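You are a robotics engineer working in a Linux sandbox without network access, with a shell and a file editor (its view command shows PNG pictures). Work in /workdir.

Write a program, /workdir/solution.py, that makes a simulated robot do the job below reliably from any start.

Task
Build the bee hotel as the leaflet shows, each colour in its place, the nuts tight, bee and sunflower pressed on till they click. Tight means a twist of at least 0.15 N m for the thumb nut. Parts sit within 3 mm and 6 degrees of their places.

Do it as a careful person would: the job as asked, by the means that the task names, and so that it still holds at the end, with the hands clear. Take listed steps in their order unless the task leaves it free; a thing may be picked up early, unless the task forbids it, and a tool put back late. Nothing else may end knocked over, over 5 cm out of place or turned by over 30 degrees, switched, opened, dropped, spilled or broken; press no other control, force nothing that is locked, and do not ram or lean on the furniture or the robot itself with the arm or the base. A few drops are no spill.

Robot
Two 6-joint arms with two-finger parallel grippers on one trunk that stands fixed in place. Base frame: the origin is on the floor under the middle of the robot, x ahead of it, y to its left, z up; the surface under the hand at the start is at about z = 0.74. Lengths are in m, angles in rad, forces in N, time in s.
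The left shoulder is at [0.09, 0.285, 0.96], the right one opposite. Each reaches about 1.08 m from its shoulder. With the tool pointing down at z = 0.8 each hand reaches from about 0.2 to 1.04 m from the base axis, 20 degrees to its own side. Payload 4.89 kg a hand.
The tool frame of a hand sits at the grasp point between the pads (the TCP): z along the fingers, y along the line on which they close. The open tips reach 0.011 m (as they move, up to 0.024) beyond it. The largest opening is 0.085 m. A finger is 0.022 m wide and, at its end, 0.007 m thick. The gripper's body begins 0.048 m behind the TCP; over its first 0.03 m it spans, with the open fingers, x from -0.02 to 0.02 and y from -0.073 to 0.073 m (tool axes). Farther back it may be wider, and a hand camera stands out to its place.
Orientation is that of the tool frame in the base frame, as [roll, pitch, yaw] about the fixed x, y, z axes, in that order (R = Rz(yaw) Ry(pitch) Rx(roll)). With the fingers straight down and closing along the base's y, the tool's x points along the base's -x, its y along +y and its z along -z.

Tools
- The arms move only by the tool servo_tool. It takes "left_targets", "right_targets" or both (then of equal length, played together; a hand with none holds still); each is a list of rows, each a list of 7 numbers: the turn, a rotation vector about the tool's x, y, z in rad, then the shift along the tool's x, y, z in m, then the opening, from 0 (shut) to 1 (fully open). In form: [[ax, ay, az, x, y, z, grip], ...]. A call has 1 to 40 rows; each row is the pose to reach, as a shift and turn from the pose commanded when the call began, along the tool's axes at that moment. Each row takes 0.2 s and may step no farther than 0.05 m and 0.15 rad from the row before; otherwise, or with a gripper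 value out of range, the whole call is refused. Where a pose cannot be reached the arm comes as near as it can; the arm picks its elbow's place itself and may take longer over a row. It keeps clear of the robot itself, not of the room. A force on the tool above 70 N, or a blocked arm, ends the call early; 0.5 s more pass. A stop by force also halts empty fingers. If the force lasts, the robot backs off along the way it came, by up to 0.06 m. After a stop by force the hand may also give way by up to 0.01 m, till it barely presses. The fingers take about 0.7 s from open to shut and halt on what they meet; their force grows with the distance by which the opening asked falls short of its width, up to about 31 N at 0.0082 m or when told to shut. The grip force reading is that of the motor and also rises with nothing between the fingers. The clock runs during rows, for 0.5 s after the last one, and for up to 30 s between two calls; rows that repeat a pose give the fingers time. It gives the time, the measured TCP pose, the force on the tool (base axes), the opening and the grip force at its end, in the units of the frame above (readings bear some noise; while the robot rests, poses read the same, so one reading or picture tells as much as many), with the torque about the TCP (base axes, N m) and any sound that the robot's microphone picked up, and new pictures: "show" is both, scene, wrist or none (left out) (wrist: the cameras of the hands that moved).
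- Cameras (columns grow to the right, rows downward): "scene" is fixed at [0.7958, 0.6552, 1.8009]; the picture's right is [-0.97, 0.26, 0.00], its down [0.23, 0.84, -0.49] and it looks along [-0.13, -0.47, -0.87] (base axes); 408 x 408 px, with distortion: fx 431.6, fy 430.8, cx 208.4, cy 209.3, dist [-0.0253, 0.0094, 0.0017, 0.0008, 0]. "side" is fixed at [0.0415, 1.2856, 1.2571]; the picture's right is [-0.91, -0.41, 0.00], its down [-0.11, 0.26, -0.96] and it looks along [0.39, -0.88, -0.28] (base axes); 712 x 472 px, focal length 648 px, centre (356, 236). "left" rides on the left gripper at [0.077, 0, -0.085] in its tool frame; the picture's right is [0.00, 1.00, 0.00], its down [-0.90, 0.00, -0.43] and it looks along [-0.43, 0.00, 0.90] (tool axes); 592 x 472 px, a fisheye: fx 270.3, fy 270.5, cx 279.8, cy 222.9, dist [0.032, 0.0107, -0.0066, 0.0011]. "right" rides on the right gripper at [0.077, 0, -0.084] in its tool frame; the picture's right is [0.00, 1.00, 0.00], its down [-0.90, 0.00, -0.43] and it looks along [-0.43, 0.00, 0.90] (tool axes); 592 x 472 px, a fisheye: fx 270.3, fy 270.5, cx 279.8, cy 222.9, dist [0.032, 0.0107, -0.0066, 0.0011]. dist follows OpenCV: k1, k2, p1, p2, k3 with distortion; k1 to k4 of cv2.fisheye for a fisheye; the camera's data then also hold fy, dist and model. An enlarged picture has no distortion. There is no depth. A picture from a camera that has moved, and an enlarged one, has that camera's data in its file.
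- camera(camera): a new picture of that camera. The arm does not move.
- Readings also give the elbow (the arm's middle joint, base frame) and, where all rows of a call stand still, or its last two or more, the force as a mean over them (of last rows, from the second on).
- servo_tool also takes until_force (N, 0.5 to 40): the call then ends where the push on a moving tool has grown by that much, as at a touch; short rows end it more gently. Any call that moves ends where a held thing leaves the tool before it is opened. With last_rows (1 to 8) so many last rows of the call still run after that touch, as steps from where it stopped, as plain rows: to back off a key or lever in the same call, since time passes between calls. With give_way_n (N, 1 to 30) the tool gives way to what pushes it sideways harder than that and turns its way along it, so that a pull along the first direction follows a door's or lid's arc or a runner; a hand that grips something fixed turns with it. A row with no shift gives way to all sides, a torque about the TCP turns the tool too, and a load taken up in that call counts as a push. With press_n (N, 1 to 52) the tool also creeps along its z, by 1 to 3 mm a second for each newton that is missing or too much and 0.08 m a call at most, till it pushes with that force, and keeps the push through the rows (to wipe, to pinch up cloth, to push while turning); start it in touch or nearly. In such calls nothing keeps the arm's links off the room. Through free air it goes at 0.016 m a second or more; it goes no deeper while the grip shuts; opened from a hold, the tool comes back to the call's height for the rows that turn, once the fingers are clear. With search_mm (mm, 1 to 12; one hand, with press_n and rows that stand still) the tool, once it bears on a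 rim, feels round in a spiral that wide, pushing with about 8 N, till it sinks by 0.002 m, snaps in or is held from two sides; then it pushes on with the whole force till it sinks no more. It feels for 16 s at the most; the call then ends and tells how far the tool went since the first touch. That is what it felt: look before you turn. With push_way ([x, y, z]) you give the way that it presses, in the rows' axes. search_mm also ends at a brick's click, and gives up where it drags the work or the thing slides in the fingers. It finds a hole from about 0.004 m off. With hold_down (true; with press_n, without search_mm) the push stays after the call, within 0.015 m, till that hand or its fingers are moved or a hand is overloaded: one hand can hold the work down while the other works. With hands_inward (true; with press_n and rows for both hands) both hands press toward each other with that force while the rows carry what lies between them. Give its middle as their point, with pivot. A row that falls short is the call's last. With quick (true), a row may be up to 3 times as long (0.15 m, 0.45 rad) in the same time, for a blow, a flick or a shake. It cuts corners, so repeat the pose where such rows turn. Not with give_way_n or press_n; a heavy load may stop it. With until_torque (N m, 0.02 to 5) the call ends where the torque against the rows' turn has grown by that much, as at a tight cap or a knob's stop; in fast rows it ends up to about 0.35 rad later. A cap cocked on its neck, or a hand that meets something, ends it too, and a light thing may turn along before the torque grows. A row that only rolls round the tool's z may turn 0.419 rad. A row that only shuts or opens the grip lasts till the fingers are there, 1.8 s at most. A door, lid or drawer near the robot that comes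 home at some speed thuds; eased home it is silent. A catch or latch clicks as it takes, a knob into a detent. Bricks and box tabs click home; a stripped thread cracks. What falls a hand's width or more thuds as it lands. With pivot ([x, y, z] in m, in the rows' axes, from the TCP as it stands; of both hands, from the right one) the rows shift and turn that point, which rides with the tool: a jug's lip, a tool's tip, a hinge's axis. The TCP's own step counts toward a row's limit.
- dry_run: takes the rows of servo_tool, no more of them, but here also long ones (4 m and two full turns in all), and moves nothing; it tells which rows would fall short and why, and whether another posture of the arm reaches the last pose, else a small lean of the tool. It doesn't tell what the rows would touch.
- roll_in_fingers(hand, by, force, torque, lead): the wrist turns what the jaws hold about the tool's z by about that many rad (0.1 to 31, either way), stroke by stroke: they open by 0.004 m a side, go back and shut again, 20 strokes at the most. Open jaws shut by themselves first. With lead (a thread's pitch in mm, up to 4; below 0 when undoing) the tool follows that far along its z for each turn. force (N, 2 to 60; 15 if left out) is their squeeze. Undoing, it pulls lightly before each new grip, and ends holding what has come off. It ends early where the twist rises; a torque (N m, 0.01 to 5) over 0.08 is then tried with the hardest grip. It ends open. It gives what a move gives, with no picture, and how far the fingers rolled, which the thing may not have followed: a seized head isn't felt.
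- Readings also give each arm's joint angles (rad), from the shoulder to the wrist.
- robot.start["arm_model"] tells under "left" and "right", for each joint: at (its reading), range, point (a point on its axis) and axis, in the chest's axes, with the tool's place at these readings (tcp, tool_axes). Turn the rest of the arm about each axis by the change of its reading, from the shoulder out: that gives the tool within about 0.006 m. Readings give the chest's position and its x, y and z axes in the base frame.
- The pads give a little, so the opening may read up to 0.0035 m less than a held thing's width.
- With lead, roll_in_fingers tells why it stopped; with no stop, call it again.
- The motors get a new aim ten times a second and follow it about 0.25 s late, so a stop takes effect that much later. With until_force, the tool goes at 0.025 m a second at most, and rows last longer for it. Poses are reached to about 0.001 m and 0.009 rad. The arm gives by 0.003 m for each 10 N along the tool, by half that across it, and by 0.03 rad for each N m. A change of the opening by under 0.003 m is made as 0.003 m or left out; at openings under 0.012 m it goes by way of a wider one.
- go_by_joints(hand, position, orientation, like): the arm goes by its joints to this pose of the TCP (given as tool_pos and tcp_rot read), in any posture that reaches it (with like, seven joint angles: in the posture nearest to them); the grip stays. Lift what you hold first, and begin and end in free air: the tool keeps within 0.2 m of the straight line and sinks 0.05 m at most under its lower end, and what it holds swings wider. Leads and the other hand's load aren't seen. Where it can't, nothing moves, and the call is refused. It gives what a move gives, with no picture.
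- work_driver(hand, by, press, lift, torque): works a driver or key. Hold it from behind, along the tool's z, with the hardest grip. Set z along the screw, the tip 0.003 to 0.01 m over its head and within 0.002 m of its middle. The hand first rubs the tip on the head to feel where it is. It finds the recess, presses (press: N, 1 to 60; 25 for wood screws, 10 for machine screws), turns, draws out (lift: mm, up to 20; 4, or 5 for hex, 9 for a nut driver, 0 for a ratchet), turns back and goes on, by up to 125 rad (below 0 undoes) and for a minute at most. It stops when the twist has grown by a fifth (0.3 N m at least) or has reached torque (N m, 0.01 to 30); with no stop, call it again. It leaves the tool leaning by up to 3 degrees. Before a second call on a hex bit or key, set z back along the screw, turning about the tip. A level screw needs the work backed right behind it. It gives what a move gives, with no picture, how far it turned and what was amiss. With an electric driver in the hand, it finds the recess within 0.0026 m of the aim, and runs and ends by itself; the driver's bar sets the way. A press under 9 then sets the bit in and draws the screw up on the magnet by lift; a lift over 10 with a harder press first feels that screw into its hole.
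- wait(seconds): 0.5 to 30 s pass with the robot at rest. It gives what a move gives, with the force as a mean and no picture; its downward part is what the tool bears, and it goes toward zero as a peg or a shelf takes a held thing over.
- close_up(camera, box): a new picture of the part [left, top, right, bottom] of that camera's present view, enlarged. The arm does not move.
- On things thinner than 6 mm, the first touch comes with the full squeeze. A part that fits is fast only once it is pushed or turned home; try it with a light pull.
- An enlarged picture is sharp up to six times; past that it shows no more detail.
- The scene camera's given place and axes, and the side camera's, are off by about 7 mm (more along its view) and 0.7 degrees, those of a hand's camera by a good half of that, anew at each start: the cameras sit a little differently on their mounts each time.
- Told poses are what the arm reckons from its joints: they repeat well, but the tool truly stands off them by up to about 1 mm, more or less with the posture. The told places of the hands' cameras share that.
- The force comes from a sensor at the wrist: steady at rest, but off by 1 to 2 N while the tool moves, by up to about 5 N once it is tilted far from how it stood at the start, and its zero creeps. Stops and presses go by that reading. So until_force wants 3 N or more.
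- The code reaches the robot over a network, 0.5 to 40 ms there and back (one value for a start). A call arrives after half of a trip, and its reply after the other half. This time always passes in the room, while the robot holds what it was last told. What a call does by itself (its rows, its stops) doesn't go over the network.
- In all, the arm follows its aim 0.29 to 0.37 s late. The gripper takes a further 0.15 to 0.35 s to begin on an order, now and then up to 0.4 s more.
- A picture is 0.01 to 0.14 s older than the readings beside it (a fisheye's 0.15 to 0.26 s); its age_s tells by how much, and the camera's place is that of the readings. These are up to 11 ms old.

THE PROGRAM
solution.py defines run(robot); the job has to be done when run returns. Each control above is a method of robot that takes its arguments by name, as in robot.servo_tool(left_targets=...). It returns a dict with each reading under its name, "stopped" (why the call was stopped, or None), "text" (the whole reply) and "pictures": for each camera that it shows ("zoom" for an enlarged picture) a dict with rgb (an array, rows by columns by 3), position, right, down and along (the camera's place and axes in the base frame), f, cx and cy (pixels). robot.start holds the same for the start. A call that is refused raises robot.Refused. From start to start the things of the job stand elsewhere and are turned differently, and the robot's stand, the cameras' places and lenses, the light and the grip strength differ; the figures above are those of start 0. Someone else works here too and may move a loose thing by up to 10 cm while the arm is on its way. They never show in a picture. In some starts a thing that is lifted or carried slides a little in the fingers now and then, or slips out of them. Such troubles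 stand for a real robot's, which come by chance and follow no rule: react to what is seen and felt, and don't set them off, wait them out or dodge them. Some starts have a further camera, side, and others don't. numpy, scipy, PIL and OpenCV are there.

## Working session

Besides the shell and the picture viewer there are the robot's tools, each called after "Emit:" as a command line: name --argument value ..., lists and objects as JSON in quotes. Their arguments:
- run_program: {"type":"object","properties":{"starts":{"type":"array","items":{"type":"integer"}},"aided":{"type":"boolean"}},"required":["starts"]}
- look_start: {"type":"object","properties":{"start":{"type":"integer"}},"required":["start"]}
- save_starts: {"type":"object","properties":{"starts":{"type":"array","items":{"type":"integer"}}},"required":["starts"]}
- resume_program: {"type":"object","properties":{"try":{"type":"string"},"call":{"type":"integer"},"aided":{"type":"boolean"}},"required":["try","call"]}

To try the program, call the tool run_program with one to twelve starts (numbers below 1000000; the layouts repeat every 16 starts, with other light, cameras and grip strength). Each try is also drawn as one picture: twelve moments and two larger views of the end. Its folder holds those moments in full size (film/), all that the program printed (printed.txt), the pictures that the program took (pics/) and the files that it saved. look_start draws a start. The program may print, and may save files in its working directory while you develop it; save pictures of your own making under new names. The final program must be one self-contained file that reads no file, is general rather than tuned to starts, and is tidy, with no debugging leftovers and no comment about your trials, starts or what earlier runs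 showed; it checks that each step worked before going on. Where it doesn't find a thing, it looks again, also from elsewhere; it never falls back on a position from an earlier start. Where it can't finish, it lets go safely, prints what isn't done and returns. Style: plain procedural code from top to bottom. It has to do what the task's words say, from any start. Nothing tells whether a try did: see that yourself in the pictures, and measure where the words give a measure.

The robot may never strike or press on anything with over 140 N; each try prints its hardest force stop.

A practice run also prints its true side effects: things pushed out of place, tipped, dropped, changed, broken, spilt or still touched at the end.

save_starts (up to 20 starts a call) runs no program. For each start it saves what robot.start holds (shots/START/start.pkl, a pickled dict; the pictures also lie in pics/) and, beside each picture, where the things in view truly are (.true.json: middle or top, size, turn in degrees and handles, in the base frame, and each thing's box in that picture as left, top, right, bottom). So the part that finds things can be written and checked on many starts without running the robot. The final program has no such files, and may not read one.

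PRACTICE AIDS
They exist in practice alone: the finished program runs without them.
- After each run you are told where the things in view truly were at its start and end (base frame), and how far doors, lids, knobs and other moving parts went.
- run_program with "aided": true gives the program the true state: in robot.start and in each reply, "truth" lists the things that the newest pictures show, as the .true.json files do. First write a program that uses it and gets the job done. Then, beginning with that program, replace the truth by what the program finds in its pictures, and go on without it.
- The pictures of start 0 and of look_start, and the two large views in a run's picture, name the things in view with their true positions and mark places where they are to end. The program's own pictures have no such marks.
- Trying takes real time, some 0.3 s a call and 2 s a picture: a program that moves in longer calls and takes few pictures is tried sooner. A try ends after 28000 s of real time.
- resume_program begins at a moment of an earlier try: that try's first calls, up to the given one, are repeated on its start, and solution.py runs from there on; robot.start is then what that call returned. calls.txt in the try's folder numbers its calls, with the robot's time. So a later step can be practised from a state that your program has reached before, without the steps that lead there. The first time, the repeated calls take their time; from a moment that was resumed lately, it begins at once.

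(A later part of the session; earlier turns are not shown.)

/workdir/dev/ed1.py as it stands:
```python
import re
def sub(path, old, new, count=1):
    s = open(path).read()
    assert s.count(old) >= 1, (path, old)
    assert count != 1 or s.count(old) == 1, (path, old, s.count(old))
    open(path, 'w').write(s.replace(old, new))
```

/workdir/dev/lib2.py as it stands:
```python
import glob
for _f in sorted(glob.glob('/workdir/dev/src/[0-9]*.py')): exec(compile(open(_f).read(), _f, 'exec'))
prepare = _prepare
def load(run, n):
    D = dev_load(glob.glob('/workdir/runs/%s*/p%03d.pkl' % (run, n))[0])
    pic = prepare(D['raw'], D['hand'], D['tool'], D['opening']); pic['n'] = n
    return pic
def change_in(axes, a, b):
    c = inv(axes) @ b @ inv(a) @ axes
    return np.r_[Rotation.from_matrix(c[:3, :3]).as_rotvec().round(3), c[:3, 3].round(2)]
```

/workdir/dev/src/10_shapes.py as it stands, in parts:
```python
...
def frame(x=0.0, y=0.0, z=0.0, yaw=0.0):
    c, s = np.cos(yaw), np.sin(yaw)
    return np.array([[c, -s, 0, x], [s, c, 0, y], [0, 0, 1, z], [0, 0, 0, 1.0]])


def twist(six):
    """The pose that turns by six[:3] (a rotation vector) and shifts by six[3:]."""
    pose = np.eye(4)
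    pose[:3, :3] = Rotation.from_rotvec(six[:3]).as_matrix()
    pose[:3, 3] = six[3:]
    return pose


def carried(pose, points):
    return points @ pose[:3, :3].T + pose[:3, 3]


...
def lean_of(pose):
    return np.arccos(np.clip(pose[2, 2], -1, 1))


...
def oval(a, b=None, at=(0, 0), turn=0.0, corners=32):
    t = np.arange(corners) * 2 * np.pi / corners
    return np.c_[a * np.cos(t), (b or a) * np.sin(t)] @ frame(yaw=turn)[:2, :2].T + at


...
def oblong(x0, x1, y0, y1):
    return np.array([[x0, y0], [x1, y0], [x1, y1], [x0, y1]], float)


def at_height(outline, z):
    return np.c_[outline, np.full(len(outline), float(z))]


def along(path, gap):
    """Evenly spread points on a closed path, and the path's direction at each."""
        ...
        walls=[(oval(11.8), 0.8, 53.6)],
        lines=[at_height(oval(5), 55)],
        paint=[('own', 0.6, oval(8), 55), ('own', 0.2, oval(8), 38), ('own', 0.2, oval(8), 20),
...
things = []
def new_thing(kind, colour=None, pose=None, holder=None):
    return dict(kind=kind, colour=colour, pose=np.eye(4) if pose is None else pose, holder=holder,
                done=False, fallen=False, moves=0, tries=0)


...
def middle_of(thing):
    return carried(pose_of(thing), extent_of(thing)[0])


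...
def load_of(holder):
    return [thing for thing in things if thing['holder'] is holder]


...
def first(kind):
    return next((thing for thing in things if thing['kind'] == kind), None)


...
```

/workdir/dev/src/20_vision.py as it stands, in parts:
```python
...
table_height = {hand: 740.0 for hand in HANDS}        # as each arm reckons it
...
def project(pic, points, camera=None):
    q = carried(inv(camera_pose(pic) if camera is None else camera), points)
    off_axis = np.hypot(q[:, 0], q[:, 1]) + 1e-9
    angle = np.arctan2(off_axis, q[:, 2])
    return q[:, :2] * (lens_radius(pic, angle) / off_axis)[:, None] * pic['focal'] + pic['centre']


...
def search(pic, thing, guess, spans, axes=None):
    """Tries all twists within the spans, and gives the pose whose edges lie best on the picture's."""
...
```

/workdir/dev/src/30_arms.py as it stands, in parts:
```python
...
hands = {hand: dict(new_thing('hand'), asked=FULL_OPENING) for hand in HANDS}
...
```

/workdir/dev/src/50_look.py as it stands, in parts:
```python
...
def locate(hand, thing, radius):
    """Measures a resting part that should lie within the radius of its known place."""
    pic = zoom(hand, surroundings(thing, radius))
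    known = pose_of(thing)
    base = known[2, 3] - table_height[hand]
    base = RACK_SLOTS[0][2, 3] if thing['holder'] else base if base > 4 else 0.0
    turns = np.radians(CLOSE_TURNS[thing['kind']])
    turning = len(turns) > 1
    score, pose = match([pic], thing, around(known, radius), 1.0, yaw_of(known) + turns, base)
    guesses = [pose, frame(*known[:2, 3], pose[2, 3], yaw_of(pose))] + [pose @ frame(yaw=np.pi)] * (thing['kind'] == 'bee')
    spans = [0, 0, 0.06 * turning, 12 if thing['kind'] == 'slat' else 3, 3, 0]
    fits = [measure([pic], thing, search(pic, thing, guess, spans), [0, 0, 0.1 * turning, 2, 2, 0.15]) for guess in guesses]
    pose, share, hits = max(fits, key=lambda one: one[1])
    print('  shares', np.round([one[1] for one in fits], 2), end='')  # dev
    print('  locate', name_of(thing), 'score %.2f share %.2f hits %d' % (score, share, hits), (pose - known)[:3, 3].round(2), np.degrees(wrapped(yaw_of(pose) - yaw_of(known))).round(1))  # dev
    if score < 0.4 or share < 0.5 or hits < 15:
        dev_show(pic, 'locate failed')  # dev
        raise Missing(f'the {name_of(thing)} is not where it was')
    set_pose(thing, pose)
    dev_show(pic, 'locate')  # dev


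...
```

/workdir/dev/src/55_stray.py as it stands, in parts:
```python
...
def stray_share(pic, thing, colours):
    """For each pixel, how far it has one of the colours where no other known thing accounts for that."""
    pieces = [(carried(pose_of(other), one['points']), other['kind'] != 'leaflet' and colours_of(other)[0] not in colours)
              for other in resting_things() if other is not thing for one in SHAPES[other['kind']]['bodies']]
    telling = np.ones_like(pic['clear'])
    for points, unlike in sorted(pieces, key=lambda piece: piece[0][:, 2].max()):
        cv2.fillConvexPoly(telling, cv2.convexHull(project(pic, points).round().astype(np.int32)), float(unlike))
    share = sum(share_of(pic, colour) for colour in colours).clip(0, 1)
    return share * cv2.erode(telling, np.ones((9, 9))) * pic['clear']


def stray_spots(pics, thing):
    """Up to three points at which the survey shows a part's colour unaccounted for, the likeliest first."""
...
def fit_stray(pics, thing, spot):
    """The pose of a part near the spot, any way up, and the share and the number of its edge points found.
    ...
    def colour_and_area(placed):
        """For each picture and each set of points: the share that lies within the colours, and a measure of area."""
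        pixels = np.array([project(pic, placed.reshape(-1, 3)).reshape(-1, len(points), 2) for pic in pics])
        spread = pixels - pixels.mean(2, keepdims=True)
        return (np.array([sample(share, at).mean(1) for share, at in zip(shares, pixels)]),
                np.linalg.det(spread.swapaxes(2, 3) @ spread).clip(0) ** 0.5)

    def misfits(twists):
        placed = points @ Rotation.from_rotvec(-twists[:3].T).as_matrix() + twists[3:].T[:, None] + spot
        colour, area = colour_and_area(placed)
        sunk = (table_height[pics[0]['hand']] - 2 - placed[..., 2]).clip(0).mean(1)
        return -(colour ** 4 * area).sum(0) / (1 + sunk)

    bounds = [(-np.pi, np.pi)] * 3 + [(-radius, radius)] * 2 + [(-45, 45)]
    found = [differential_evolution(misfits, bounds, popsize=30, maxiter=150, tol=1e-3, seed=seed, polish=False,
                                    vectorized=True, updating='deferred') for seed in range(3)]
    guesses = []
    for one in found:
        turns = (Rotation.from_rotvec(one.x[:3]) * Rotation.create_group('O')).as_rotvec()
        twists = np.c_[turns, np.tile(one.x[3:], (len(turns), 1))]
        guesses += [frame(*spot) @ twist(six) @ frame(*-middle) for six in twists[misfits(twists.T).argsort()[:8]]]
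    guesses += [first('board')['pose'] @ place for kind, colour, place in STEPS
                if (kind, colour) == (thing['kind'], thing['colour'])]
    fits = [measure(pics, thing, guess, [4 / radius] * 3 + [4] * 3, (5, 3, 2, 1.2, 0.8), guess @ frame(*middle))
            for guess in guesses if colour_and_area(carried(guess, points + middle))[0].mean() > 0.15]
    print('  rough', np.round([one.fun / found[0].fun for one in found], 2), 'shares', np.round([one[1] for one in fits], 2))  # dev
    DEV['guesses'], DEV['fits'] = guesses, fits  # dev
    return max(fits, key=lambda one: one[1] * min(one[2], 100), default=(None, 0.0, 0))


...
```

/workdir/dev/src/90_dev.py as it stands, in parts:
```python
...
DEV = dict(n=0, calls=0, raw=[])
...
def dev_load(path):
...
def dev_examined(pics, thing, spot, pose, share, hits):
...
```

```bash
cd /workdir; for s in 9 11 14 15; do echo == $s; grep -E "^(Trouble|Stopped|pick|pinch|drag|hand over|set down|  examine|  stray|  relook|  rack|The )" runs/022_start$s/log.txt | cut -c1-150; done
```

```text
== 9
pick beige cane left 0.0 1.5 True [726. 370.]
Trouble: DROPPED beige cane at row 9 of 20, [726.  76. 909.].
  stray beige cane [740. 208. 747.] 0.58
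  stray beige cane [617. 109. 747.] 0.38
  stray beige cane [635.  28. 767.] 0.32
  examine beige cane share 0.83 hits 384 middle [738.7 205.6  11.7] lean 1.57 up in part [-0.25 -0.97  0.  ] (x045 call 102)
pinch beige cane left 23.6 cost 7.5 tilt 0.79 after 0.79
  relook share 0.88 hits 93 [-0.1  -0.44  0.  ]
set down beige cane [ 452. -250.  738.]
  examine beige cane share 0.97 hits 513 middle [ 449.9 -250.3   27.5] lean 0.00 up in part [0. 0. 1.] (x052 call 126)
pick beige cane right 0.0 1.4 True [ 450. -250.]
pick yellow slat right 0.0 4.1 True [602.  61.]
Trouble: DROPPED yellow slat at row 5 of 16, [651.  -4. 918.].
  stray yellow slat [626.  25. 767.] 0.21
  rack share 0.87 hits 113 [2.1  0.78 0.52] -0.66 [ 0.0003 -0.0013]
  examine yellow slat share 0.94 hits 407 middle [623.1  40.   50.9] lean 0.00 up in part [-0.  0.  1.] (x077 call 195)
pick yellow slat right 0.0 4.1 True [685.  85.]
pick green cane right 0.0 1.2 True [424. 232.]
Trouble: DROPPED green cane at row 13 of 17, [ 706. -145.  904.].
  stray green cane [650. -71. 767.] 0.48
  stray green cane [ 617. -131.  819.] 0.05
  stray green cane [623.  -8. 819.] 0.05
  rack share 0.76 hits 82 [-2.65  0.21  0.17] -0.0 [ 0.0005 -0.0008]
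  examine green cane share 0.99 hits 347 middle [651.2 -70.3  27. ] lean 3.14 up in part [-0.  0. -1.] (x103 call 262)
pick green cane right 0.0 1.2 True [518. 186.]
Trouble: the right hand was held up on its way: stopped in row 6 (right hand): the held thing left the tool; the commanded pose is now the measured on
  stray green cane [512. 241. 747.] 0.58
  stray green cane [497. 175. 819.] 0.07
  examine green cane share 0.81 hits 352 middle [513.6 241.2  11.9] lean 1.56 up in part [-0.55  0.83  0.01] (x122 call 312)
pinch green cane left 23.6 cost 8.0 tilt 0.79 after 0.79
  relook share 0.86 hits 91 [-0.25 -0.14  0.  ]
set down green cane [527. 250. 738.]
  examine green cane share 0.99 hits 525 middle [528.  251.1  27.6] lean 0.00 up in part [ 0. -0.  1.] (x129 call 335)
pick green cane right 0.0 1.2 True [528. 251.]
pick white slat right 0.0 4.3 True [ 574. -344.]
Trouble: DROPPED white slat at row 6 of 11, [ 671. -140.  920.].
  stray white slat [ 821. -785.  819.] 0.99
  stray white slat [ 977. -785.  819.] 0.99
  stray white slat [ 605. -785.  819.] 0.98
  examine white slat share 0.13 hits 65 middle [ 819.5 -807.3  130.1] lean 1.61 up in part [-0.66 -0.75 -0.04] (x153 call 400)
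  examine white slat share 0.26 hits 61 middle [ 926.6 -808.9  124.3] lean 1.87 up in part [ 0.42  0.86 -0.29] (x155 call 404)
  examine white slat share 0.13 hits 71 middle [ 602.3 -808.1  130.5] lean 1.60 up in part [ 0.54  0.84 -0.02] (x160 call 415)
pick white slat right 0.0 4.3 True [ 615. -346.]
The bee hotel is built.
== 11
pick beige cane right 0.0 1.6 True [568. 126.]
Trouble: DROPPED beige cane at row 18 of 24, [ 743. -113.  909.].
  stray beige cane [716. -75. 791.] 0.47
  stray beige cane [755. 102. 747.] 0.33
  stray beige cane [824. 114. 747.] 0.27
  examine beige cane share 0.48 hits 160 middle [720.1 -96.3  43.9] lean 1.52 up in part [ 0.6  -0.8   0.05] (x046 call 103)
  rack share 0.85 hits 80 [1.41 2.28 0.59] -1.97 [-0.0001 -0.0006]
  examine beige cane share 0.40 hits 53 middle [764.2 100.4  15.7] lean 1.61 up in part [ 0.48  0.88 -0.04] (x052 call 117)
  rack share 0.90 hits 107 [-0.61  0.33 -0.27] 0.16 [0.0002 0.0007]
  examine beige cane share 0.45 hits 50 middle [805.2 110.8  18.1] lean 1.62 up in part [ 0.91  0.41 -0.05] (x058 call 129)
pick beige cane left 0.0 1.8 True [750. 276.]
pick yellow slat right 0.0 4.3 True [758.  70.]
Trouble: DROPPED yellow slat at row 13 of 20, [762. -70. 918.].
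  stray yellow slat [788. -51. 747.] 0.67
  stray yellow slat [713.  45. 819.] 0.04
  rack share 0.78 hits 87 [ 3.17 -2.08  0.7 ] 2.78 [ 0.0007 -0.0007]
  examine yellow slat share 0.82 hits 447 middle [786.9 -52.2  14.9] lean 1.77 up in part [-0.12 -0.97 -0.2 ] (x084 call 196)
  stray beige cane [782.  51. 747.] 0.65
  stray beige cane [713. -75. 791.] 0.45
  stray beige cane [797. 117. 747.] 0.42
  rack share 0.86 hits 101 [-1.05  2.07  0.24] 0.18 [ 0.0001 -0.0001]
  examine beige cane share 0.00 hits 0 middle [784.2  66.9  11.7] lean 1.61 up in part [ 0.72 -0.69 -0.04] (x090 call 210)
  examine beige cane share 0.49 hits 143 middle [720.7 -95.6  42.6] lean 1.60 up in part [ 0.11 -0.99 -0.03] (x096 call 222)
  rack share 0.93 hits 111 [-1.1   1.11 -0.87] 0.08 [-0.0001  0.0007]
  examine beige cane share 0.27 hits 20 middle [806.3 102.   15.3] lean 1.66 up in part [ 0.4   0.91 -0.09] (x102 call 235)
pinch yellow slat right 66.0 cost 32.5 tilt 0.24 after 1.57
  relook share 0.77 hits 82 [0.04 0.15 0.  ]
hand over 4.3 (array([-20.,   0.,  52.]), 0.75, 0) [555. 100. 890.]
set down yellow slat [555. 100. 739.]
  examine yellow slat share 0.82 hits 444 middle [554.5 100.6  31.6] lean 0.00 up in part [-0. -0.  1.] (x110 call 267)
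pick yellow slat right 0.0 4.0 True [555. 101.]
pick green cane right 0.0 1.3 True [608. 228.]
Trouble: DROPPED green cane at row 13 of 15, [ 727. -135.  904.].
  stray green cane [ 695. -108.  767.] 0.58
  stray green cane [668. -45. 819.] 0.06
  stray green cane [ 647. -156.  819.] 0.06
  examine green cane share 0.80 hits 333 middle [ 695.3 -108.6   27.8] lean 1.56 up in part [-0.61 -0.79  0.01] (x137 call 340)
  stray beige cane [782.  54. 747.] 0.67
  stray beige cane [671. -66. 747.] 0.58
  stray beige cane [797. 120. 747.] 0.39
  rack share 0.87 hits 103 [2.3  0.07 0.45] -0.04 [ 0.0001 -0.    ]
  examine beige cane share 0.47 hits 54 middle [782.8  60.8  15. ] lean 1.61 up in part [-0.02  1.   -0.03] (x143 call 354)
  examine beige cane share 0.82 hits 363 middle [673.4 -68.1  11.6] lean 1.56 up in part [ 1.   -0.09  0.01] (x149 call 366)
pinch beige cane left 23.6 cost 8.9 tilt 0.79 after 0.79
  relook share 1.00 hits 106 [-1.81  2.67  0.  ]
set down beige cane [627. 150. 738.]
  examine beige cane share 0.99 hits 523 middle [626.9 150.2  27.4] lean 0.00 up in part [0. 0. 1.] (x156 call 391)
drag green cane right [-17.  30.   0.]
  examine green cane share 0.82 hits 384 middle [694.4 -99.9  27.9] lean 1.56 up in part [ 0.98 -0.18  0.01] (x162 call 408)
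pinch green cane right 23.6 cost 34.7 tilt 0.45 after 1.57
  relook share 0.87 hits 61 [0.31 0.91 0.  ]
set down green cane [553. -14. 751.]
  examine green cane share 0.82 hits 358 middle [578.7  -1.6  11.8] lean 1.57 up in part [-0.1 -1.   0. ] (x169 call 431)
pinch green cane right 23.6 cost 8.2 tilt 0.79 after 0.79
  relook share 0.37 hits 39 [0.53 0.22 0.  ]
Trouble: the fallen green cane is not where it was.
  stray green cane [584. -66. 747.] 0.63
  stray green cane [569.   0. 819.] 0.07
  stray green cane [ 578. -138.  819.] 0.06
  examine green cane share 0.81 hits 352 middle [585.3 -67.6  12. ] lean 1.57 up in part [ 1.  -0.1  0. ] (x187 call 472)
pinch green cane right 23.6 cost 8.2 tilt 0.79 after 0.79
  relook share 0.99 hits 105 [-0.18 -0.24  0.  ]
Trouble: the green cane did not come up.
Stopped this step
pick white slat right 0.0 2.6 True [ 739. -333.]
Trouble: DROPPED white slat at row 5 of 12, [ 712. -171.  919.].
  stray white slat [ 611. -795.  819.] 0.99
  stray white slat [ 833. -795.  819.] 0.99
  stray white slat [ 455. -795.  819.] 0.99
  examine white slat share 0.34 hits 183 middle [ 619.5 -811.9  126.2] lean 2.22 up in part [ 0.04 -0.8  -0.6 ] (x207 call 533)
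  examine white slat share 0.34 hits 201 middle [ 830.8 -807.2  127.6] lean 1.48 up in part [-0.61  0.79  0.09] (x212 call 544)
  examine white slat share 0.32 hits 181 middle [ 431.  -802.7  127.1] lean 0.99 up in part [0.17 0.82 0.55] (x217 call 555)
  stray green cane [581. -72. 747.] 0.63
  stray green cane [ 566. -138.  819.] 0.08
  stray green cane [566.  -6. 819.] 0.06
  examine green cane share 0.79 hits 342 middle [581.8 -72.6  11.5] lean 1.57 up in part [-0.06 -1.    0.  ] (x222 call 566)
pinch green cane right 23.6 cost 7.9 tilt 0.79 after 0.79
  relook share 1.00 hits 106 [1.08 0.14 0.  ]
set down green cane [577.   0. 738.]
  examine green cane share 0.92 hits 487 middle [576.9  -0.5  27.8] lean 0.00 up in part [ 0. -0.  1.] (x229 call 590)
pick white slat right 0.0 2.6 True [ 780. -332.]
The bee hotel is built.
== 14
pick beige cane right 0.0 1.4 True [644.  58.]
Trouble: DROPPED beige cane at row 5 of 15, [727. -69. 908.].
  stray beige cane [648.  29. 747.] 0.59
  stray beige cane [735. 119. 747.] 0.38
  stray beige cane [744.  38. 767.] 0.28
  rack share 0.94 hits 84 [2.41 0.08 0.7 ] -2.46 [ 0.0004 -0.0008]
  examine beige cane share 0.89 hits 386 middle [648.3  26.9  11.1] lean 1.57 up in part [0.68 0.73 0.  ] (x046 call 105)
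pinch beige cane left 23.6 cost 7.7 tilt 0.79 after 0.79
  relook share 1.00 hits 106 [ 1.57 -0.7   0.  ]
set down beige cane [602. 175. 738.]
  examine beige cane share 0.98 hits 519 middle [601.5 174.9  27.2] lean 0.00 up in part [-0.  0.  1.] (x053 call 129)
pick beige cane right 0.0 1.4 True [602. 175.]
pick yellow slat right 0.0 4.3 True [718.  82.]
Trouble: DROPPED yellow slat at row 2 of 19, [734.  39. 917.].
  stray yellow slat [714.  83. 791.] 0.3
  rack share 0.84 hits 108 [ 1.24 -1.97  0.25] 3.05 [ 0.0005 -0.0006]
  examine yellow slat share 0.95 hits 367 middle [718.7  82.7  40.6] lean 3.14 up in part [ 0. -0. -1.] (x078 call 198)
pick yellow slat right 0.0 4.3 True [719.  83.]
pick green cane right 0.15 3.0 True [568. 348.]
Trouble: DROPPED green cane at row 20 of 21, [ 832. -178.  902.].
  stray green cane [ 837. -178.  791.] 0.41
  stray green cane [ 870. -238.  747.] 0.08
  stray green cane [ 906. -178.  747.] 0.07
  examine green cane share 0.92 hits 291 middle [ 832.1 -177.    43.2] lean 0.02 up in part [-0.02  0.    1.  ] (x103 call 264)
pick white slat right 0.0 4.3 True [ 774. -357.]
Trouble: DROPPED white slat at row 25 of 28, [ 860. -204.  918.].
  stray white slat [1143.  494.  819.] 0.96
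  stray white slat [1143.  371.  819.] 0.95
  stray white slat [1101. -775.  819.] 0.94
  examine white slat share 0.08 hits 32 middle [1142.8  534.7  136.1] lean 2.13 up in part [ 0.24  0.81 -0.53] (x122 call 315)
  examine white slat share 0.20 hits 88 middle [1167.1  370.9  133.9] lean 1.06 up in part [0.   0.87 0.49] (x126 call 325)
  examine: nothing
pick white slat right 0.0 4.3 True [ 818. -356.]
The bee hotel is built.
== 15
pick beige cane left 0.0 1.5 True [558. 312.]
Trouble: DROPPED beige cane at row 14 of 17, [ 654. -137.  903.].
  stray beige cane [ 659. -133.  791.] 0.65
  stray beige cane [641. 140. 747.] 0.35
  stray beige cane [641.  53. 767.] 0.26
  examine beige cane share 0.86 hits 389 middle [ 657.6 -132.2   57.3] lean 1.57 up in part [-0.77 -0.64  0.  ] (x046 call 102)
pinch beige cane left 23.6 cost 9.5 tilt 0.79 after 0.79
  relook share 0.99 hits 78 [1.29 0.78 0.  ]
set down beige cane [502. 250. 738.]
  examine beige cane share 0.97 hits 516 middle [503.4 250.4  27.3] lean 0.00 up in part [0. 0. 1.] (x053 call 127)
pick beige cane right 0.0 1.4 True [503. 250.]
pick yellow slat left 0.0 4.2 True [616. 102.]
Trouble: DROPPED yellow slat at row 17 of 18, [ 655. -173.  910.].
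  stray yellow slat [ 647. -205.  767.] 0.66
  rack share 0.95 hits 100 [2.04 1.67 0.48] 2.76 [0.0001 0.0003]
  examine yellow slat share 0.93 hits 502 middle [ 649.1 -205.5   16.9] lean 1.83 up in part [-0.13 -0.96 -0.26] (x079 call 194)
pinch yellow slat right 66.0 cost 40.7 tilt 0.30 after 1.57
  relook share 0.89 hits 94 [ 0.16 -0.24  0.  ]
hand over 3.5 (array([20.,  0., 52.]), -0.6, 0) [505. 250. 890.]
set down yellow slat [480. 275. 739.]
  examine yellow slat share 0.83 hits 431 middle [481.  274.7  32.7] lean 0.00 up in part [ 0. -0.  1.] (x087 call 225)
pick yellow slat right 0.0 3.6 True [481. 275.]
pick green cane left 0.0 1.4 True [708. 208.]
Trouble: DROPPED green cane at row 2 of 31, [706. 183. 910.].
  stray green cane [665. 200. 747.] 0.58
  stray green cane [602. 173. 819.] 0.09
  stray green cane [617. 248. 819.] 0.06
  rack share 0.95 hits 117 [-0.46  0.46  0.85] 2.84 [-0.0001  0.0014]
  examine green cane share 0.81 hits 352 middle [662.9 200.3  11.7] lean 1.58 up in part [ 0.55  0.83 -0.01] (x112 call 292)
pinch green cane left 23.6 cost 7.9 tilt 0.78 after 0.79
  relook share 0.89 hits 94 [-0.37 -0.13  0.  ]
set down green cane [527. 250. 738.]
  examine green cane share 0.96 hits 508 middle [526.5 249.6  27.4] lean 0.00 up in part [-0. -0.  1.] (x119 call 315)
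pick green cane left 0.0 1.4 True [527. 250.]
pick white slat right 0.0 4.2 True [ 697. -304.]
Trouble: DROPPED white slat at row 24 of 26, [ 708. -142.  918.].
  stray white slat [1043. -745.  819.] 0.97
  stray white slat [ 305. -745.  819.] 0.97
  stray white slat [ 920. -745.  819.] 0.96
  examine: nothing
  examine white slat share 0.08 hits 43 middle [ 311.4 -763.6  130.3] lean 1.80 up in part [-0.58  0.78 -0.23] (x143 call 380)
  examine white slat share 0.14 hits 76 middle [ 910.1 -757.8  132.6] lean 1.39 up in part [-0.58  0.79  0.18] (x148 call 391)
pick white slat right 0.0 4.3 True [ 738. -300.]
The bee hotel is built.
```

```bash
cd /workdir/runs; python3 -c "
import cv2,numpy as np
f=['022_start11/x046.jpg','022_start11/x137.jpg','022_start11/x084.jpg','022_start9/x077.jpg']
cv2.imwrite('/workdir/pics/tmp.jpg',np.vstack([cv2.imread(x) for x in f]))"; grep -n -B12 -A3 "did not come up" 022_start11/log.txt | cut -c1-200
```

```text
272-  find beige cane 0.7 [625. 150.] 118.0
273-  stray green cane [584. -66. 747.] 0.63
274-  stray green cane [569.   0. 819.] 0.07
275-  stray green cane [ 578. -138.  819.] 0.06
276-  rough [1.   1.18 1.18] shares [0.79 0.75 0.79 0.79 0.75 0.75 0.76 0.79 0.81 0.81 0.81 0.72 0.71 0.7  0.81 0.7  0.81 0.81 0.81 0.67 0.69 0.68 0.81 0.68]
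277-  examine green cane share 0.81 hits 352 middle [585.3 -67.6  12. ] lean 1.57 up in part [ 1.  -0.1  0. ] (x187 call 472)
278-  [state at call 472]
279-pinch green cane right 23.6 cost 8.2 tilt 0.79 after 0.79
280-  relook share 0.99 hits 105 [-0.18 -0.24  0.  ]
281-      (v188 call 475)
282-  shut 23.6 21.3 [2.9 1.  0.3] [ 0.17  0.05 -0.16]
283-    [call 479] stopped: stopped in row 7 (right hand): the held thing left the tool; the commanded pose is now the measured one
284:Trouble: the green cane did not come up.
285-  [state at call 479]
286-Stopped this step
287-  [state at call 483]
```

View /workdir/pics/tmp.jpg

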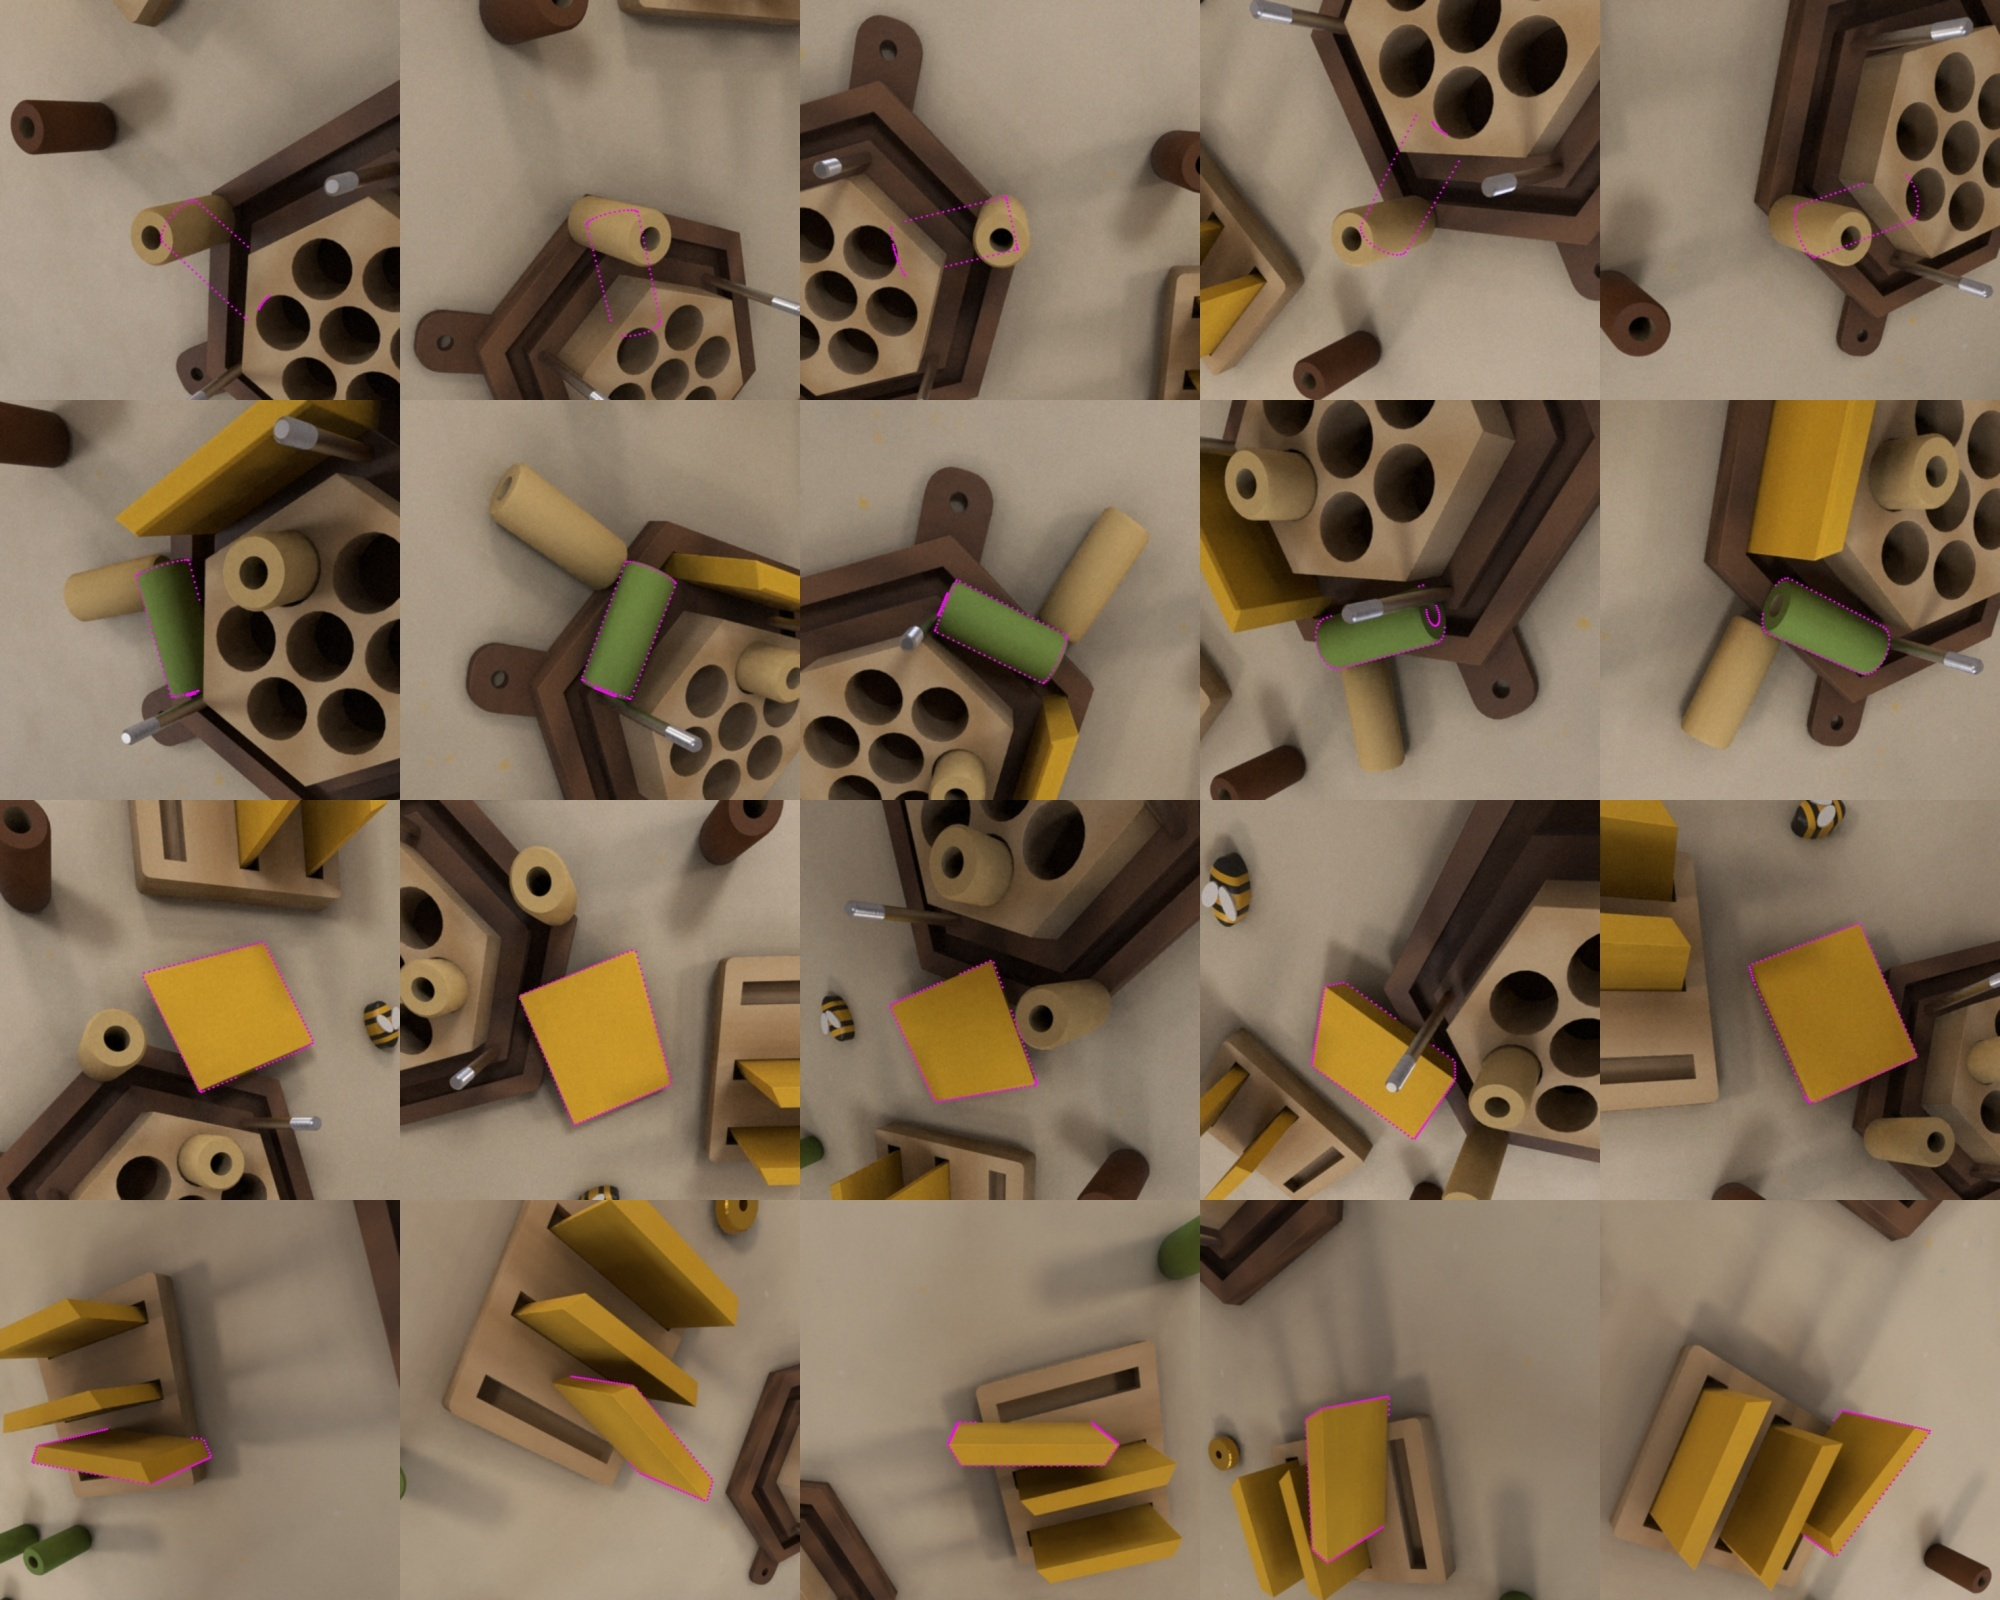

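```bash
cd /workdir/dev; python3 - <<'EOF'
exec(open('/workdir/dev/ed1.py').read())
P='/workdir/dev/src/55_stray.py'
sub(P, '''    telling = np.ones_like(pic['clear'])
''', '''    table_top = carried(first('table')['pose'], along(at_height(oblong(-392, 392, -642, 642), 0), 20)[0])
    telling = cv2.fillPoly(np.zeros_like(pic['clear']), [project(pic, table_top).round().astype(np.int32)], 1.0)
''')
sub(P, '''"""For each pixel, how far it has one of the colours where no other known thing accounts for that."""''', '''"""For each pixel over the table, how far it has one of the colours with no known thing to account for that."""''')
s=open(P).read()
a=s.index('    def misfits'); b=s.index("    guesses += [first('board')")
s=s[:a]+'''    def misfits(turns, shifts):
        placed = points @ turns.inv().as_matrix() + shifts[:, None] + spot
        colour, area = colour_and_area(placed)
        sunk = (table_height[pics[0]['hand']] - 2 - placed[..., 2]).clip(0).mean(1)
        return -(colour ** 4 * area).sum(0) / (1 + sunk)

    guesses = []
    for leans in ((0, 0.3), (0.3, 1.2), (1.2, 1.9)):
        bounds = [(0, 2 * np.pi), leans, (0, 2 * np.pi), (-radius, radius), (-radius, radius), (-45, 45)]
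        best = differential_evolution(lambda x: misfits(Rotation.from_euler('ZXZ', x[:3].T), x[3:].T), bounds, popsize=30,
                                      maxiter=150, tol=1e-3, seed=0, polish=False, vectorized=True, updating='deferred').x
        turns = Rotation.from_euler('ZXZ', best[:3]) * Rotation.create_group('O')
        guesses += [twist([*turn.as_rotvec(), *spot + best[3:]]) @ frame(*-middle)
                    for turn in turns[misfits(turns, best[None, 3:]).argsort()[:8]]]
'''+s[b:]
s=s.replace("print('  rough', np.round([one.fun / found[0].fun for one in found], 2), 'shares',", "print('  shares',")
open(P,'w').write(s)
P='/workdir/dev/src/10_shapes.py'
sub(P, "lines=[at_height(oval(5), 55)],", "lines=[at_height(oval(5), z) for z in (0, 55)],")
EOF
cat > reg2.py <<'EOF'
import sys, re, time
exec(open('/workdir/dev/lib2.py').read())
print = lambda *a, **k: None
os.chdir('/workdir/pics')
for f in sorted(glob.glob('/workdir/runs/%s*/ex*.pkl' % sys.argv[1])):
    E = pickle.load(open(f, 'rb')); run_ = f.split('/')[-2]
    old = [l for l in open(f.rsplit('/', 1)[0] + '/log.txt') if '(x%03d ' % E['ns'][-1] in l]
    if not old or not re.search(sys.argv[2], run_ + old[0]): continue
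    pics = [load(run_ + '/..//' + run_, n) if False else None for n in E['ns']]
    pics = []
    for n in E['ns']:
        D = dev_load('/workdir/runs/%s/p%03d.pkl' % (run_, n)); pic = prepare(D['raw'], D['hand'], D['tool'], D['opening']); pic['n'] = n; pics.append(pic)
    thing = things[E['at']]; t0 = time.process_time()
    if E['spot'][2] > 815 and 'white' in old[0] and abs(E['spot'][1]) > 360: continue
    pose, share, hits = fit_stray(pics, thing, E['spot'])
    o = re.search(r'examine (.*) share (\S+) hits (\d+) middle \[(.*?)\] lean (\S+)', old[0])
    if pose is None: builtins.print(run_, E['ns'][-1], o.group(1), o.group(2), '-> none'); continue
    thing['pose'] = pose; m = middle_of(thing) - [0, 0, table_height['left']]
    builtins.print(run_[4:], E['ns'][-1], o.group(1), o.group(2), '-> %.2f' % share, hits, m.round(1), 'moved %.1f' % norm(m - np.array(o.group(4).split(), float)), 'lean %.2f' % lean_of(pose), 'good %d/%d' % (sum(x[1] > share - .06 for x in DEV['fits']), len(DEV['fits'])), '%.1fs' % (time.process_time() - t0))
    if len(sys.argv) > 3: dev_examined(pics, thing, E['spot'], pose, share, hits)
EOF
python3 reg2.py 022 .
cat > t12.py <<'EOF'
import sys
exec(open('/workdir/dev/lib2.py').read())
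print = builtins.print
def survey_before(run_, n, kind, colour):
    ns = []
    while len(ns) < 12:
        n -= 1
        if pickle.load(open('/workdir/runs/%s/p%03d.pkl' % (run_, n), 'rb'))['raw'].get('model') == 'fisheye': ns.append(n)
    pics = []
    for n in ns[::-1]:
        D = dev_load('/workdir/runs/%s/p%03d.pkl' % (run_, n)); pics.append(prepare(D['raw'], D['hand'], D['tool'], D['opening'], load_of(hands[D['hand']])))
    t = new_thing(kind, colour); things.append(t); print(run_); stray_spots(pics, t); return pics, t
if __name__ == '__main__':
  for r, n in (('022_start9', 153), ('022_start11', 207), ('022_start14', 122), ('022_start15', 143)): survey_before(r, n, 'slat', 'white')
EOF
python3 t12.py
```

```text
start11 46 beige cane 0.48 -> 0.96 469 [715.8 -75.   43.8] moved 21.8 lean 0.00 good 8/25 9.1s
start11 52 beige cane 0.40 -> 0.30 62 [764.  102.1  18.6] moved 3.4 lean 1.69 good 8/24 9.8s
start11 58 beige cane 0.45 -> 0.47 81 [807.2 110.9  16.3] moved 2.7 lean 1.83 good 4/24 7.6s
start11 84 yellow slat 0.82 -> 0.82 447 [786.9 -52.2  14.9] moved 0.0 lean 1.77 good 2/24 8.4s
start11 90 beige cane 0.00 -> 0.22 82 [780.4  61.5  26.6] moved 16.3 lean 2.87 good 14/24 7.7s
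start11 96 beige cane 0.49 -> 0.97 474 [715.9 -75.   43.8] moved 21.2 lean 0.00 good 8/24 8.6s
start11 102 beige cane 0.27 -> 0.24 95 [779.8  93.5  23.7] moved 29.1 lean 1.81 good 23/24 5.4s
start11 110 yellow slat 0.82 -> 0.81 443 [554.5 100.6  31.6] moved 0.0 lean 3.14 good 4/24 9.7s
start11 137 green cane 0.80 -> 0.78 361 [ 695.3 -108.6   27.7] moved 0.1 lean 1.56 good 4/24 10.7s
start11 143 beige cane 0.47 -> 0.23 83 [778.9  48.3  32.1] moved 21.5 lean 0.35 good 16/24 4.3s
start11 149 beige cane 0.82 -> 0.79 360 [673.  -68.   11.6] moved 0.4 lean 1.57 good 8/24 11.0s
start11 156 beige cane 0.99 -> 0.99 523 [626.9 150.2  27.4] moved 0.0 lean 0.00 good 8/24 5.7s
start11 162 green cane 0.82 -> 0.79 426 [694.5 -99.8  27.7] moved 0.2 lean 1.55 good 4/24 5.4s
start11 169 green cane 0.82 -> 0.84 447 [578.5  -1.7  11.6] moved 0.3 lean 1.57 good 8/24 5.3s
start11 187 green cane 0.81 -> 0.80 431 [585.1 -67.7  11.9] moved 0.2 lean 1.57 good 8/24 5.1s
start11 222 green cane 0.79 -> 0.79 417 [581.9 -72.5  11.4] moved 0.1 lean 1.57 good 8/24 9.2s
start11 229 green cane 0.92 -> 0.91 484 [576.9  -0.5  27.8] moved 0.0 lean 0.00 good 8/24 7.6s
start14 46 beige cane 0.89 -> 0.89 476 [648.2  26.9  10.9] moved 0.2 lean 1.56 good 8/24 5.0s
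start14 53 beige cane 0.98 -> 0.98 521 [601.5 174.9  27.2] moved 0.0 lean 0.00 good 8/24 4.8s
start14 78 yellow slat 0.95 -> 0.95 358 [718.7  82.7  40.6] moved 0.0 lean 0.00 good 2/24 4.7s
start14 103 green cane 0.92 -> 0.93 294 [ 832.6 -176.8   43.3] moved 0.5 lean 0.03 good 17/25 5.6s
start15 46 beige cane 0.86 -> 0.88 452 [ 657.6 -132.1   57.3] moved 0.1 lean 1.57 good 16/26 6.8s
start15 53 beige cane 0.97 -> 0.95 501 [503.3 250.4  27.8] moved 0.6 lean 3.14 good 8/24 4.9s
start15 79 yellow slat 0.93 -> 0.93 499 [ 649.1 -205.5   16.9] moved 0.1 lean 1.83 good 2/25 8.2s
start15 87 yellow slat 0.83 -> 0.83 430 [481.  274.7  32.7] moved 0.1 lean 3.14 good 4/24 9.3s
start15 112 green cane 0.81 -> 0.80 434 [662.6 200.1  11.6] moved 0.4 lean 1.56 good 12/24 9.0s
start15 119 green cane 0.96 -> 0.95 503 [526.5 249.6  27.4] moved 0.0 lean 0.00 good 8/24 4.5s
start9 45 beige cane 0.83 -> 0.82 447 [738.7 205.2  11.6] moved 0.4 lean 1.57 good 8/24 9.3s
start9 52 beige cane 0.97 -> 0.96 509 [ 449.9 -250.3   27.5] moved 0.0 lean 0.00 good 8/24 8.8s
start9 77 yellow slat 0.94 -> 0.94 407 [623.1  40.   50.9] moved 0.0 lean 0.00 good 2/24 8.2s
start9 103 green cane 0.99 -> 0.99 505 [651.3 -70.2  27.2] moved 0.2 lean 0.00 good 8/24 8.9s
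start9 122 green cane 0.81 -> 0.70 383 [513.4 242.4  11.7] moved 1.3 lean 1.57 good 8/24 9.7s
start9 129 green cane 0.99 -> 0.99 524 [528.  251.1  27.6] moved 0.1 lean 0.00 good 8/24 5.2s
022_start9
  stray white slat [ 584. -242.  747.] 0.71
  stray white slat [ 563. -122.  819.] 0.05
022_start11
  stray white slat [ 734. -264.  767.] 0.33
  stray white slat [ 968. -567.  747.] 0.04
022_start14
  stray white slat [ 930. -283.  747.] 0.6
  stray white slat [1143. -532.  767.] 0.1
  stray white slat [ 873. -175.  819.] 0.09
022_start15
  stray white slat [791. -70. 747.] 0.73
  stray white slat [ 356. -745.  747.] 0.09
  stray white slat [ 479. -745.  747.] 0.04
```

```bash
cd /workdir/runs; grep -B1 "x110\|x087" 022_start11/log.txt 022_start15/log.txt | cut -c1-220; python3 -c "
import cv2,numpy as np
f=['022_start11/x110.jpg','022_start15/x087.jpg','022_start9/x122.jpg']
cv2.imwrite('/workdir/pics/tmp.jpg',np.vstack([cv2.imread(x) for x in f]))"; grep -A14 "hand over" 022_start11/log.txt 022_start15/log.txt | cut -c13-170
```

```text
022_start11/log.txt-  rough [1.   1.16 1.  ] shares [0.34 0.81 0.48 0.47 0.81 0.47 0.34 0.43 0.43 0.82 0.81 0.38 0.71 0.7  0.43 0.38 0.35 0.37 0.81 0.7  0.81 0.7  0.34 0.38]
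022_start11/log.txt:  examine yellow slat share 0.82 hits 444 middle [554.5 100.6  31.6] lean 0.00 up in part [-0. -0.  1.] (x110 call 267)
--
022_start15/log.txt-  rough [1.   1.03 0.96] shares [0.41 0.83 0.83 0.43 0.55 0.41 0.54 0.43 0.34 0.38 0.47 0.82 0.48 0.35 0.37 0.83 0.45 0.83 0.45 0.42 0.31 0.31 0.83 0.42]
022_start15/log.txt:  examine yellow slat share 0.83 hits 431 middle [481.  274.7  32.7] lean 0.00 up in part [ 0. -0.  1.] (x087 call 225)
log.txt:hand over 4.3 (array([-20.,   0.,  52.]), 0.75, 0) [555. 100. 890.]
log.txt-  in hand share 0.83 hits 65 [-0.52 -1.51  0.69] [-0.0018 -0.0561  0.0076]
log.txt-      (v104 call 244)
log.txt-  shut 10.0 21.3 [-0.1 -1.2  1.5] [ 0.23 -0.43  0.73]
log.txt-set down yellow slat [555. 100. 739.]
log.txt-  in hand share 1.00 hits 44 [ 1.17 -0.   -0.75] [ 0.0002  0.0679 -0.0006]
log.txt-      (v105 call 252)
log.txt-  lowered False [-0.14  0.02  4.13] [-0.5 -1.8  0.4]
log.txt-    [call 254] stopped: stopped in row 5 (left hand): touch
log.txt-  lowered True [-0.46 -0.15  1.43] [-0.1 -1.8  1.9]
log.txt-  rough [1.   1.16 1.  ] shares [0.34 0.81 0.48 0.47 0.81 0.47 0.34 0.43 0.43 0.82 0.81 0.38 0.71 0.7  0.43 0.38 0.35 0.37 0.81 0.7  0.81 0.7  0.34 0.
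log.txt-  examine yellow slat share 0.82 hits 444 middle [554.5 100.6  31.6] lean 0.00 up in part [-0. -0.  1.] (x110 call 267)
log.txt-  [state at call 267]
log.txt-pick yellow slat right 0.0 4.0 True [555. 101.]
log.txt-  shares [0.95 0.95]  locate yellow slat score 1.00 share 0.95 hits 84 [ 2.13 -2.05  1.67] -0.3

log.txt:hand over 3.5 (array([20.,  0., 52.]), -0.6, 0) [505. 250. 890.]
log.txt-  in hand share 0.94 hits 60 [-0.96  0.84  1.39] [ 0.0037 -0.0215 -0.0034]
log.txt-      (v081 call 202)
log.txt-  shut 10.0 23.1 [-2.2 -0.2 -2.1] [ 0.28 -0.47  0.64]
log.txt-set down yellow slat [480. 275. 739.]
log.txt-  in hand share 1.00 hits 37 [-0.7   0.24 -0.08] [ 0.0011  0.02   -0.0027]
log.txt-      (v082 call 210)
log.txt-  lowered False [-0.08 -0.15  4.96] [ 0.2 -1.3  2.6]
log.txt-    [call 212] stopped: stopped in row 6 (left hand): touch
log.txt-  lowered True [ 0.12 -0.45  0.45] [-0.7 -1.3  3.4]
log.txt-  rough [1.   1.03 0.96] shares [0.41 0.83 0.83 0.43 0.55 0.41 0.54 0.43 0.34 0.38 0.47 0.82 0.48 0.35 0.37 0.83 0.45 0.83 0.45 0.42 0.31 0.31 0.83 0.
log.txt-  examine yellow slat share 0.83 hits 431 middle [481.  274.7  32.7] lean 0.00 up in part [ 0. -0.  1.] (x087 call 225)
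log.txt-  [state at call 225]
log.txt-pick yellow slat right 0.0 3.6 True [481. 275.]
log.txt-  shares [1. 1.]  locate yellow slat score 1.00 share 1.00 hits 114 [-0.73 -1.71  0.39] -0.3
```

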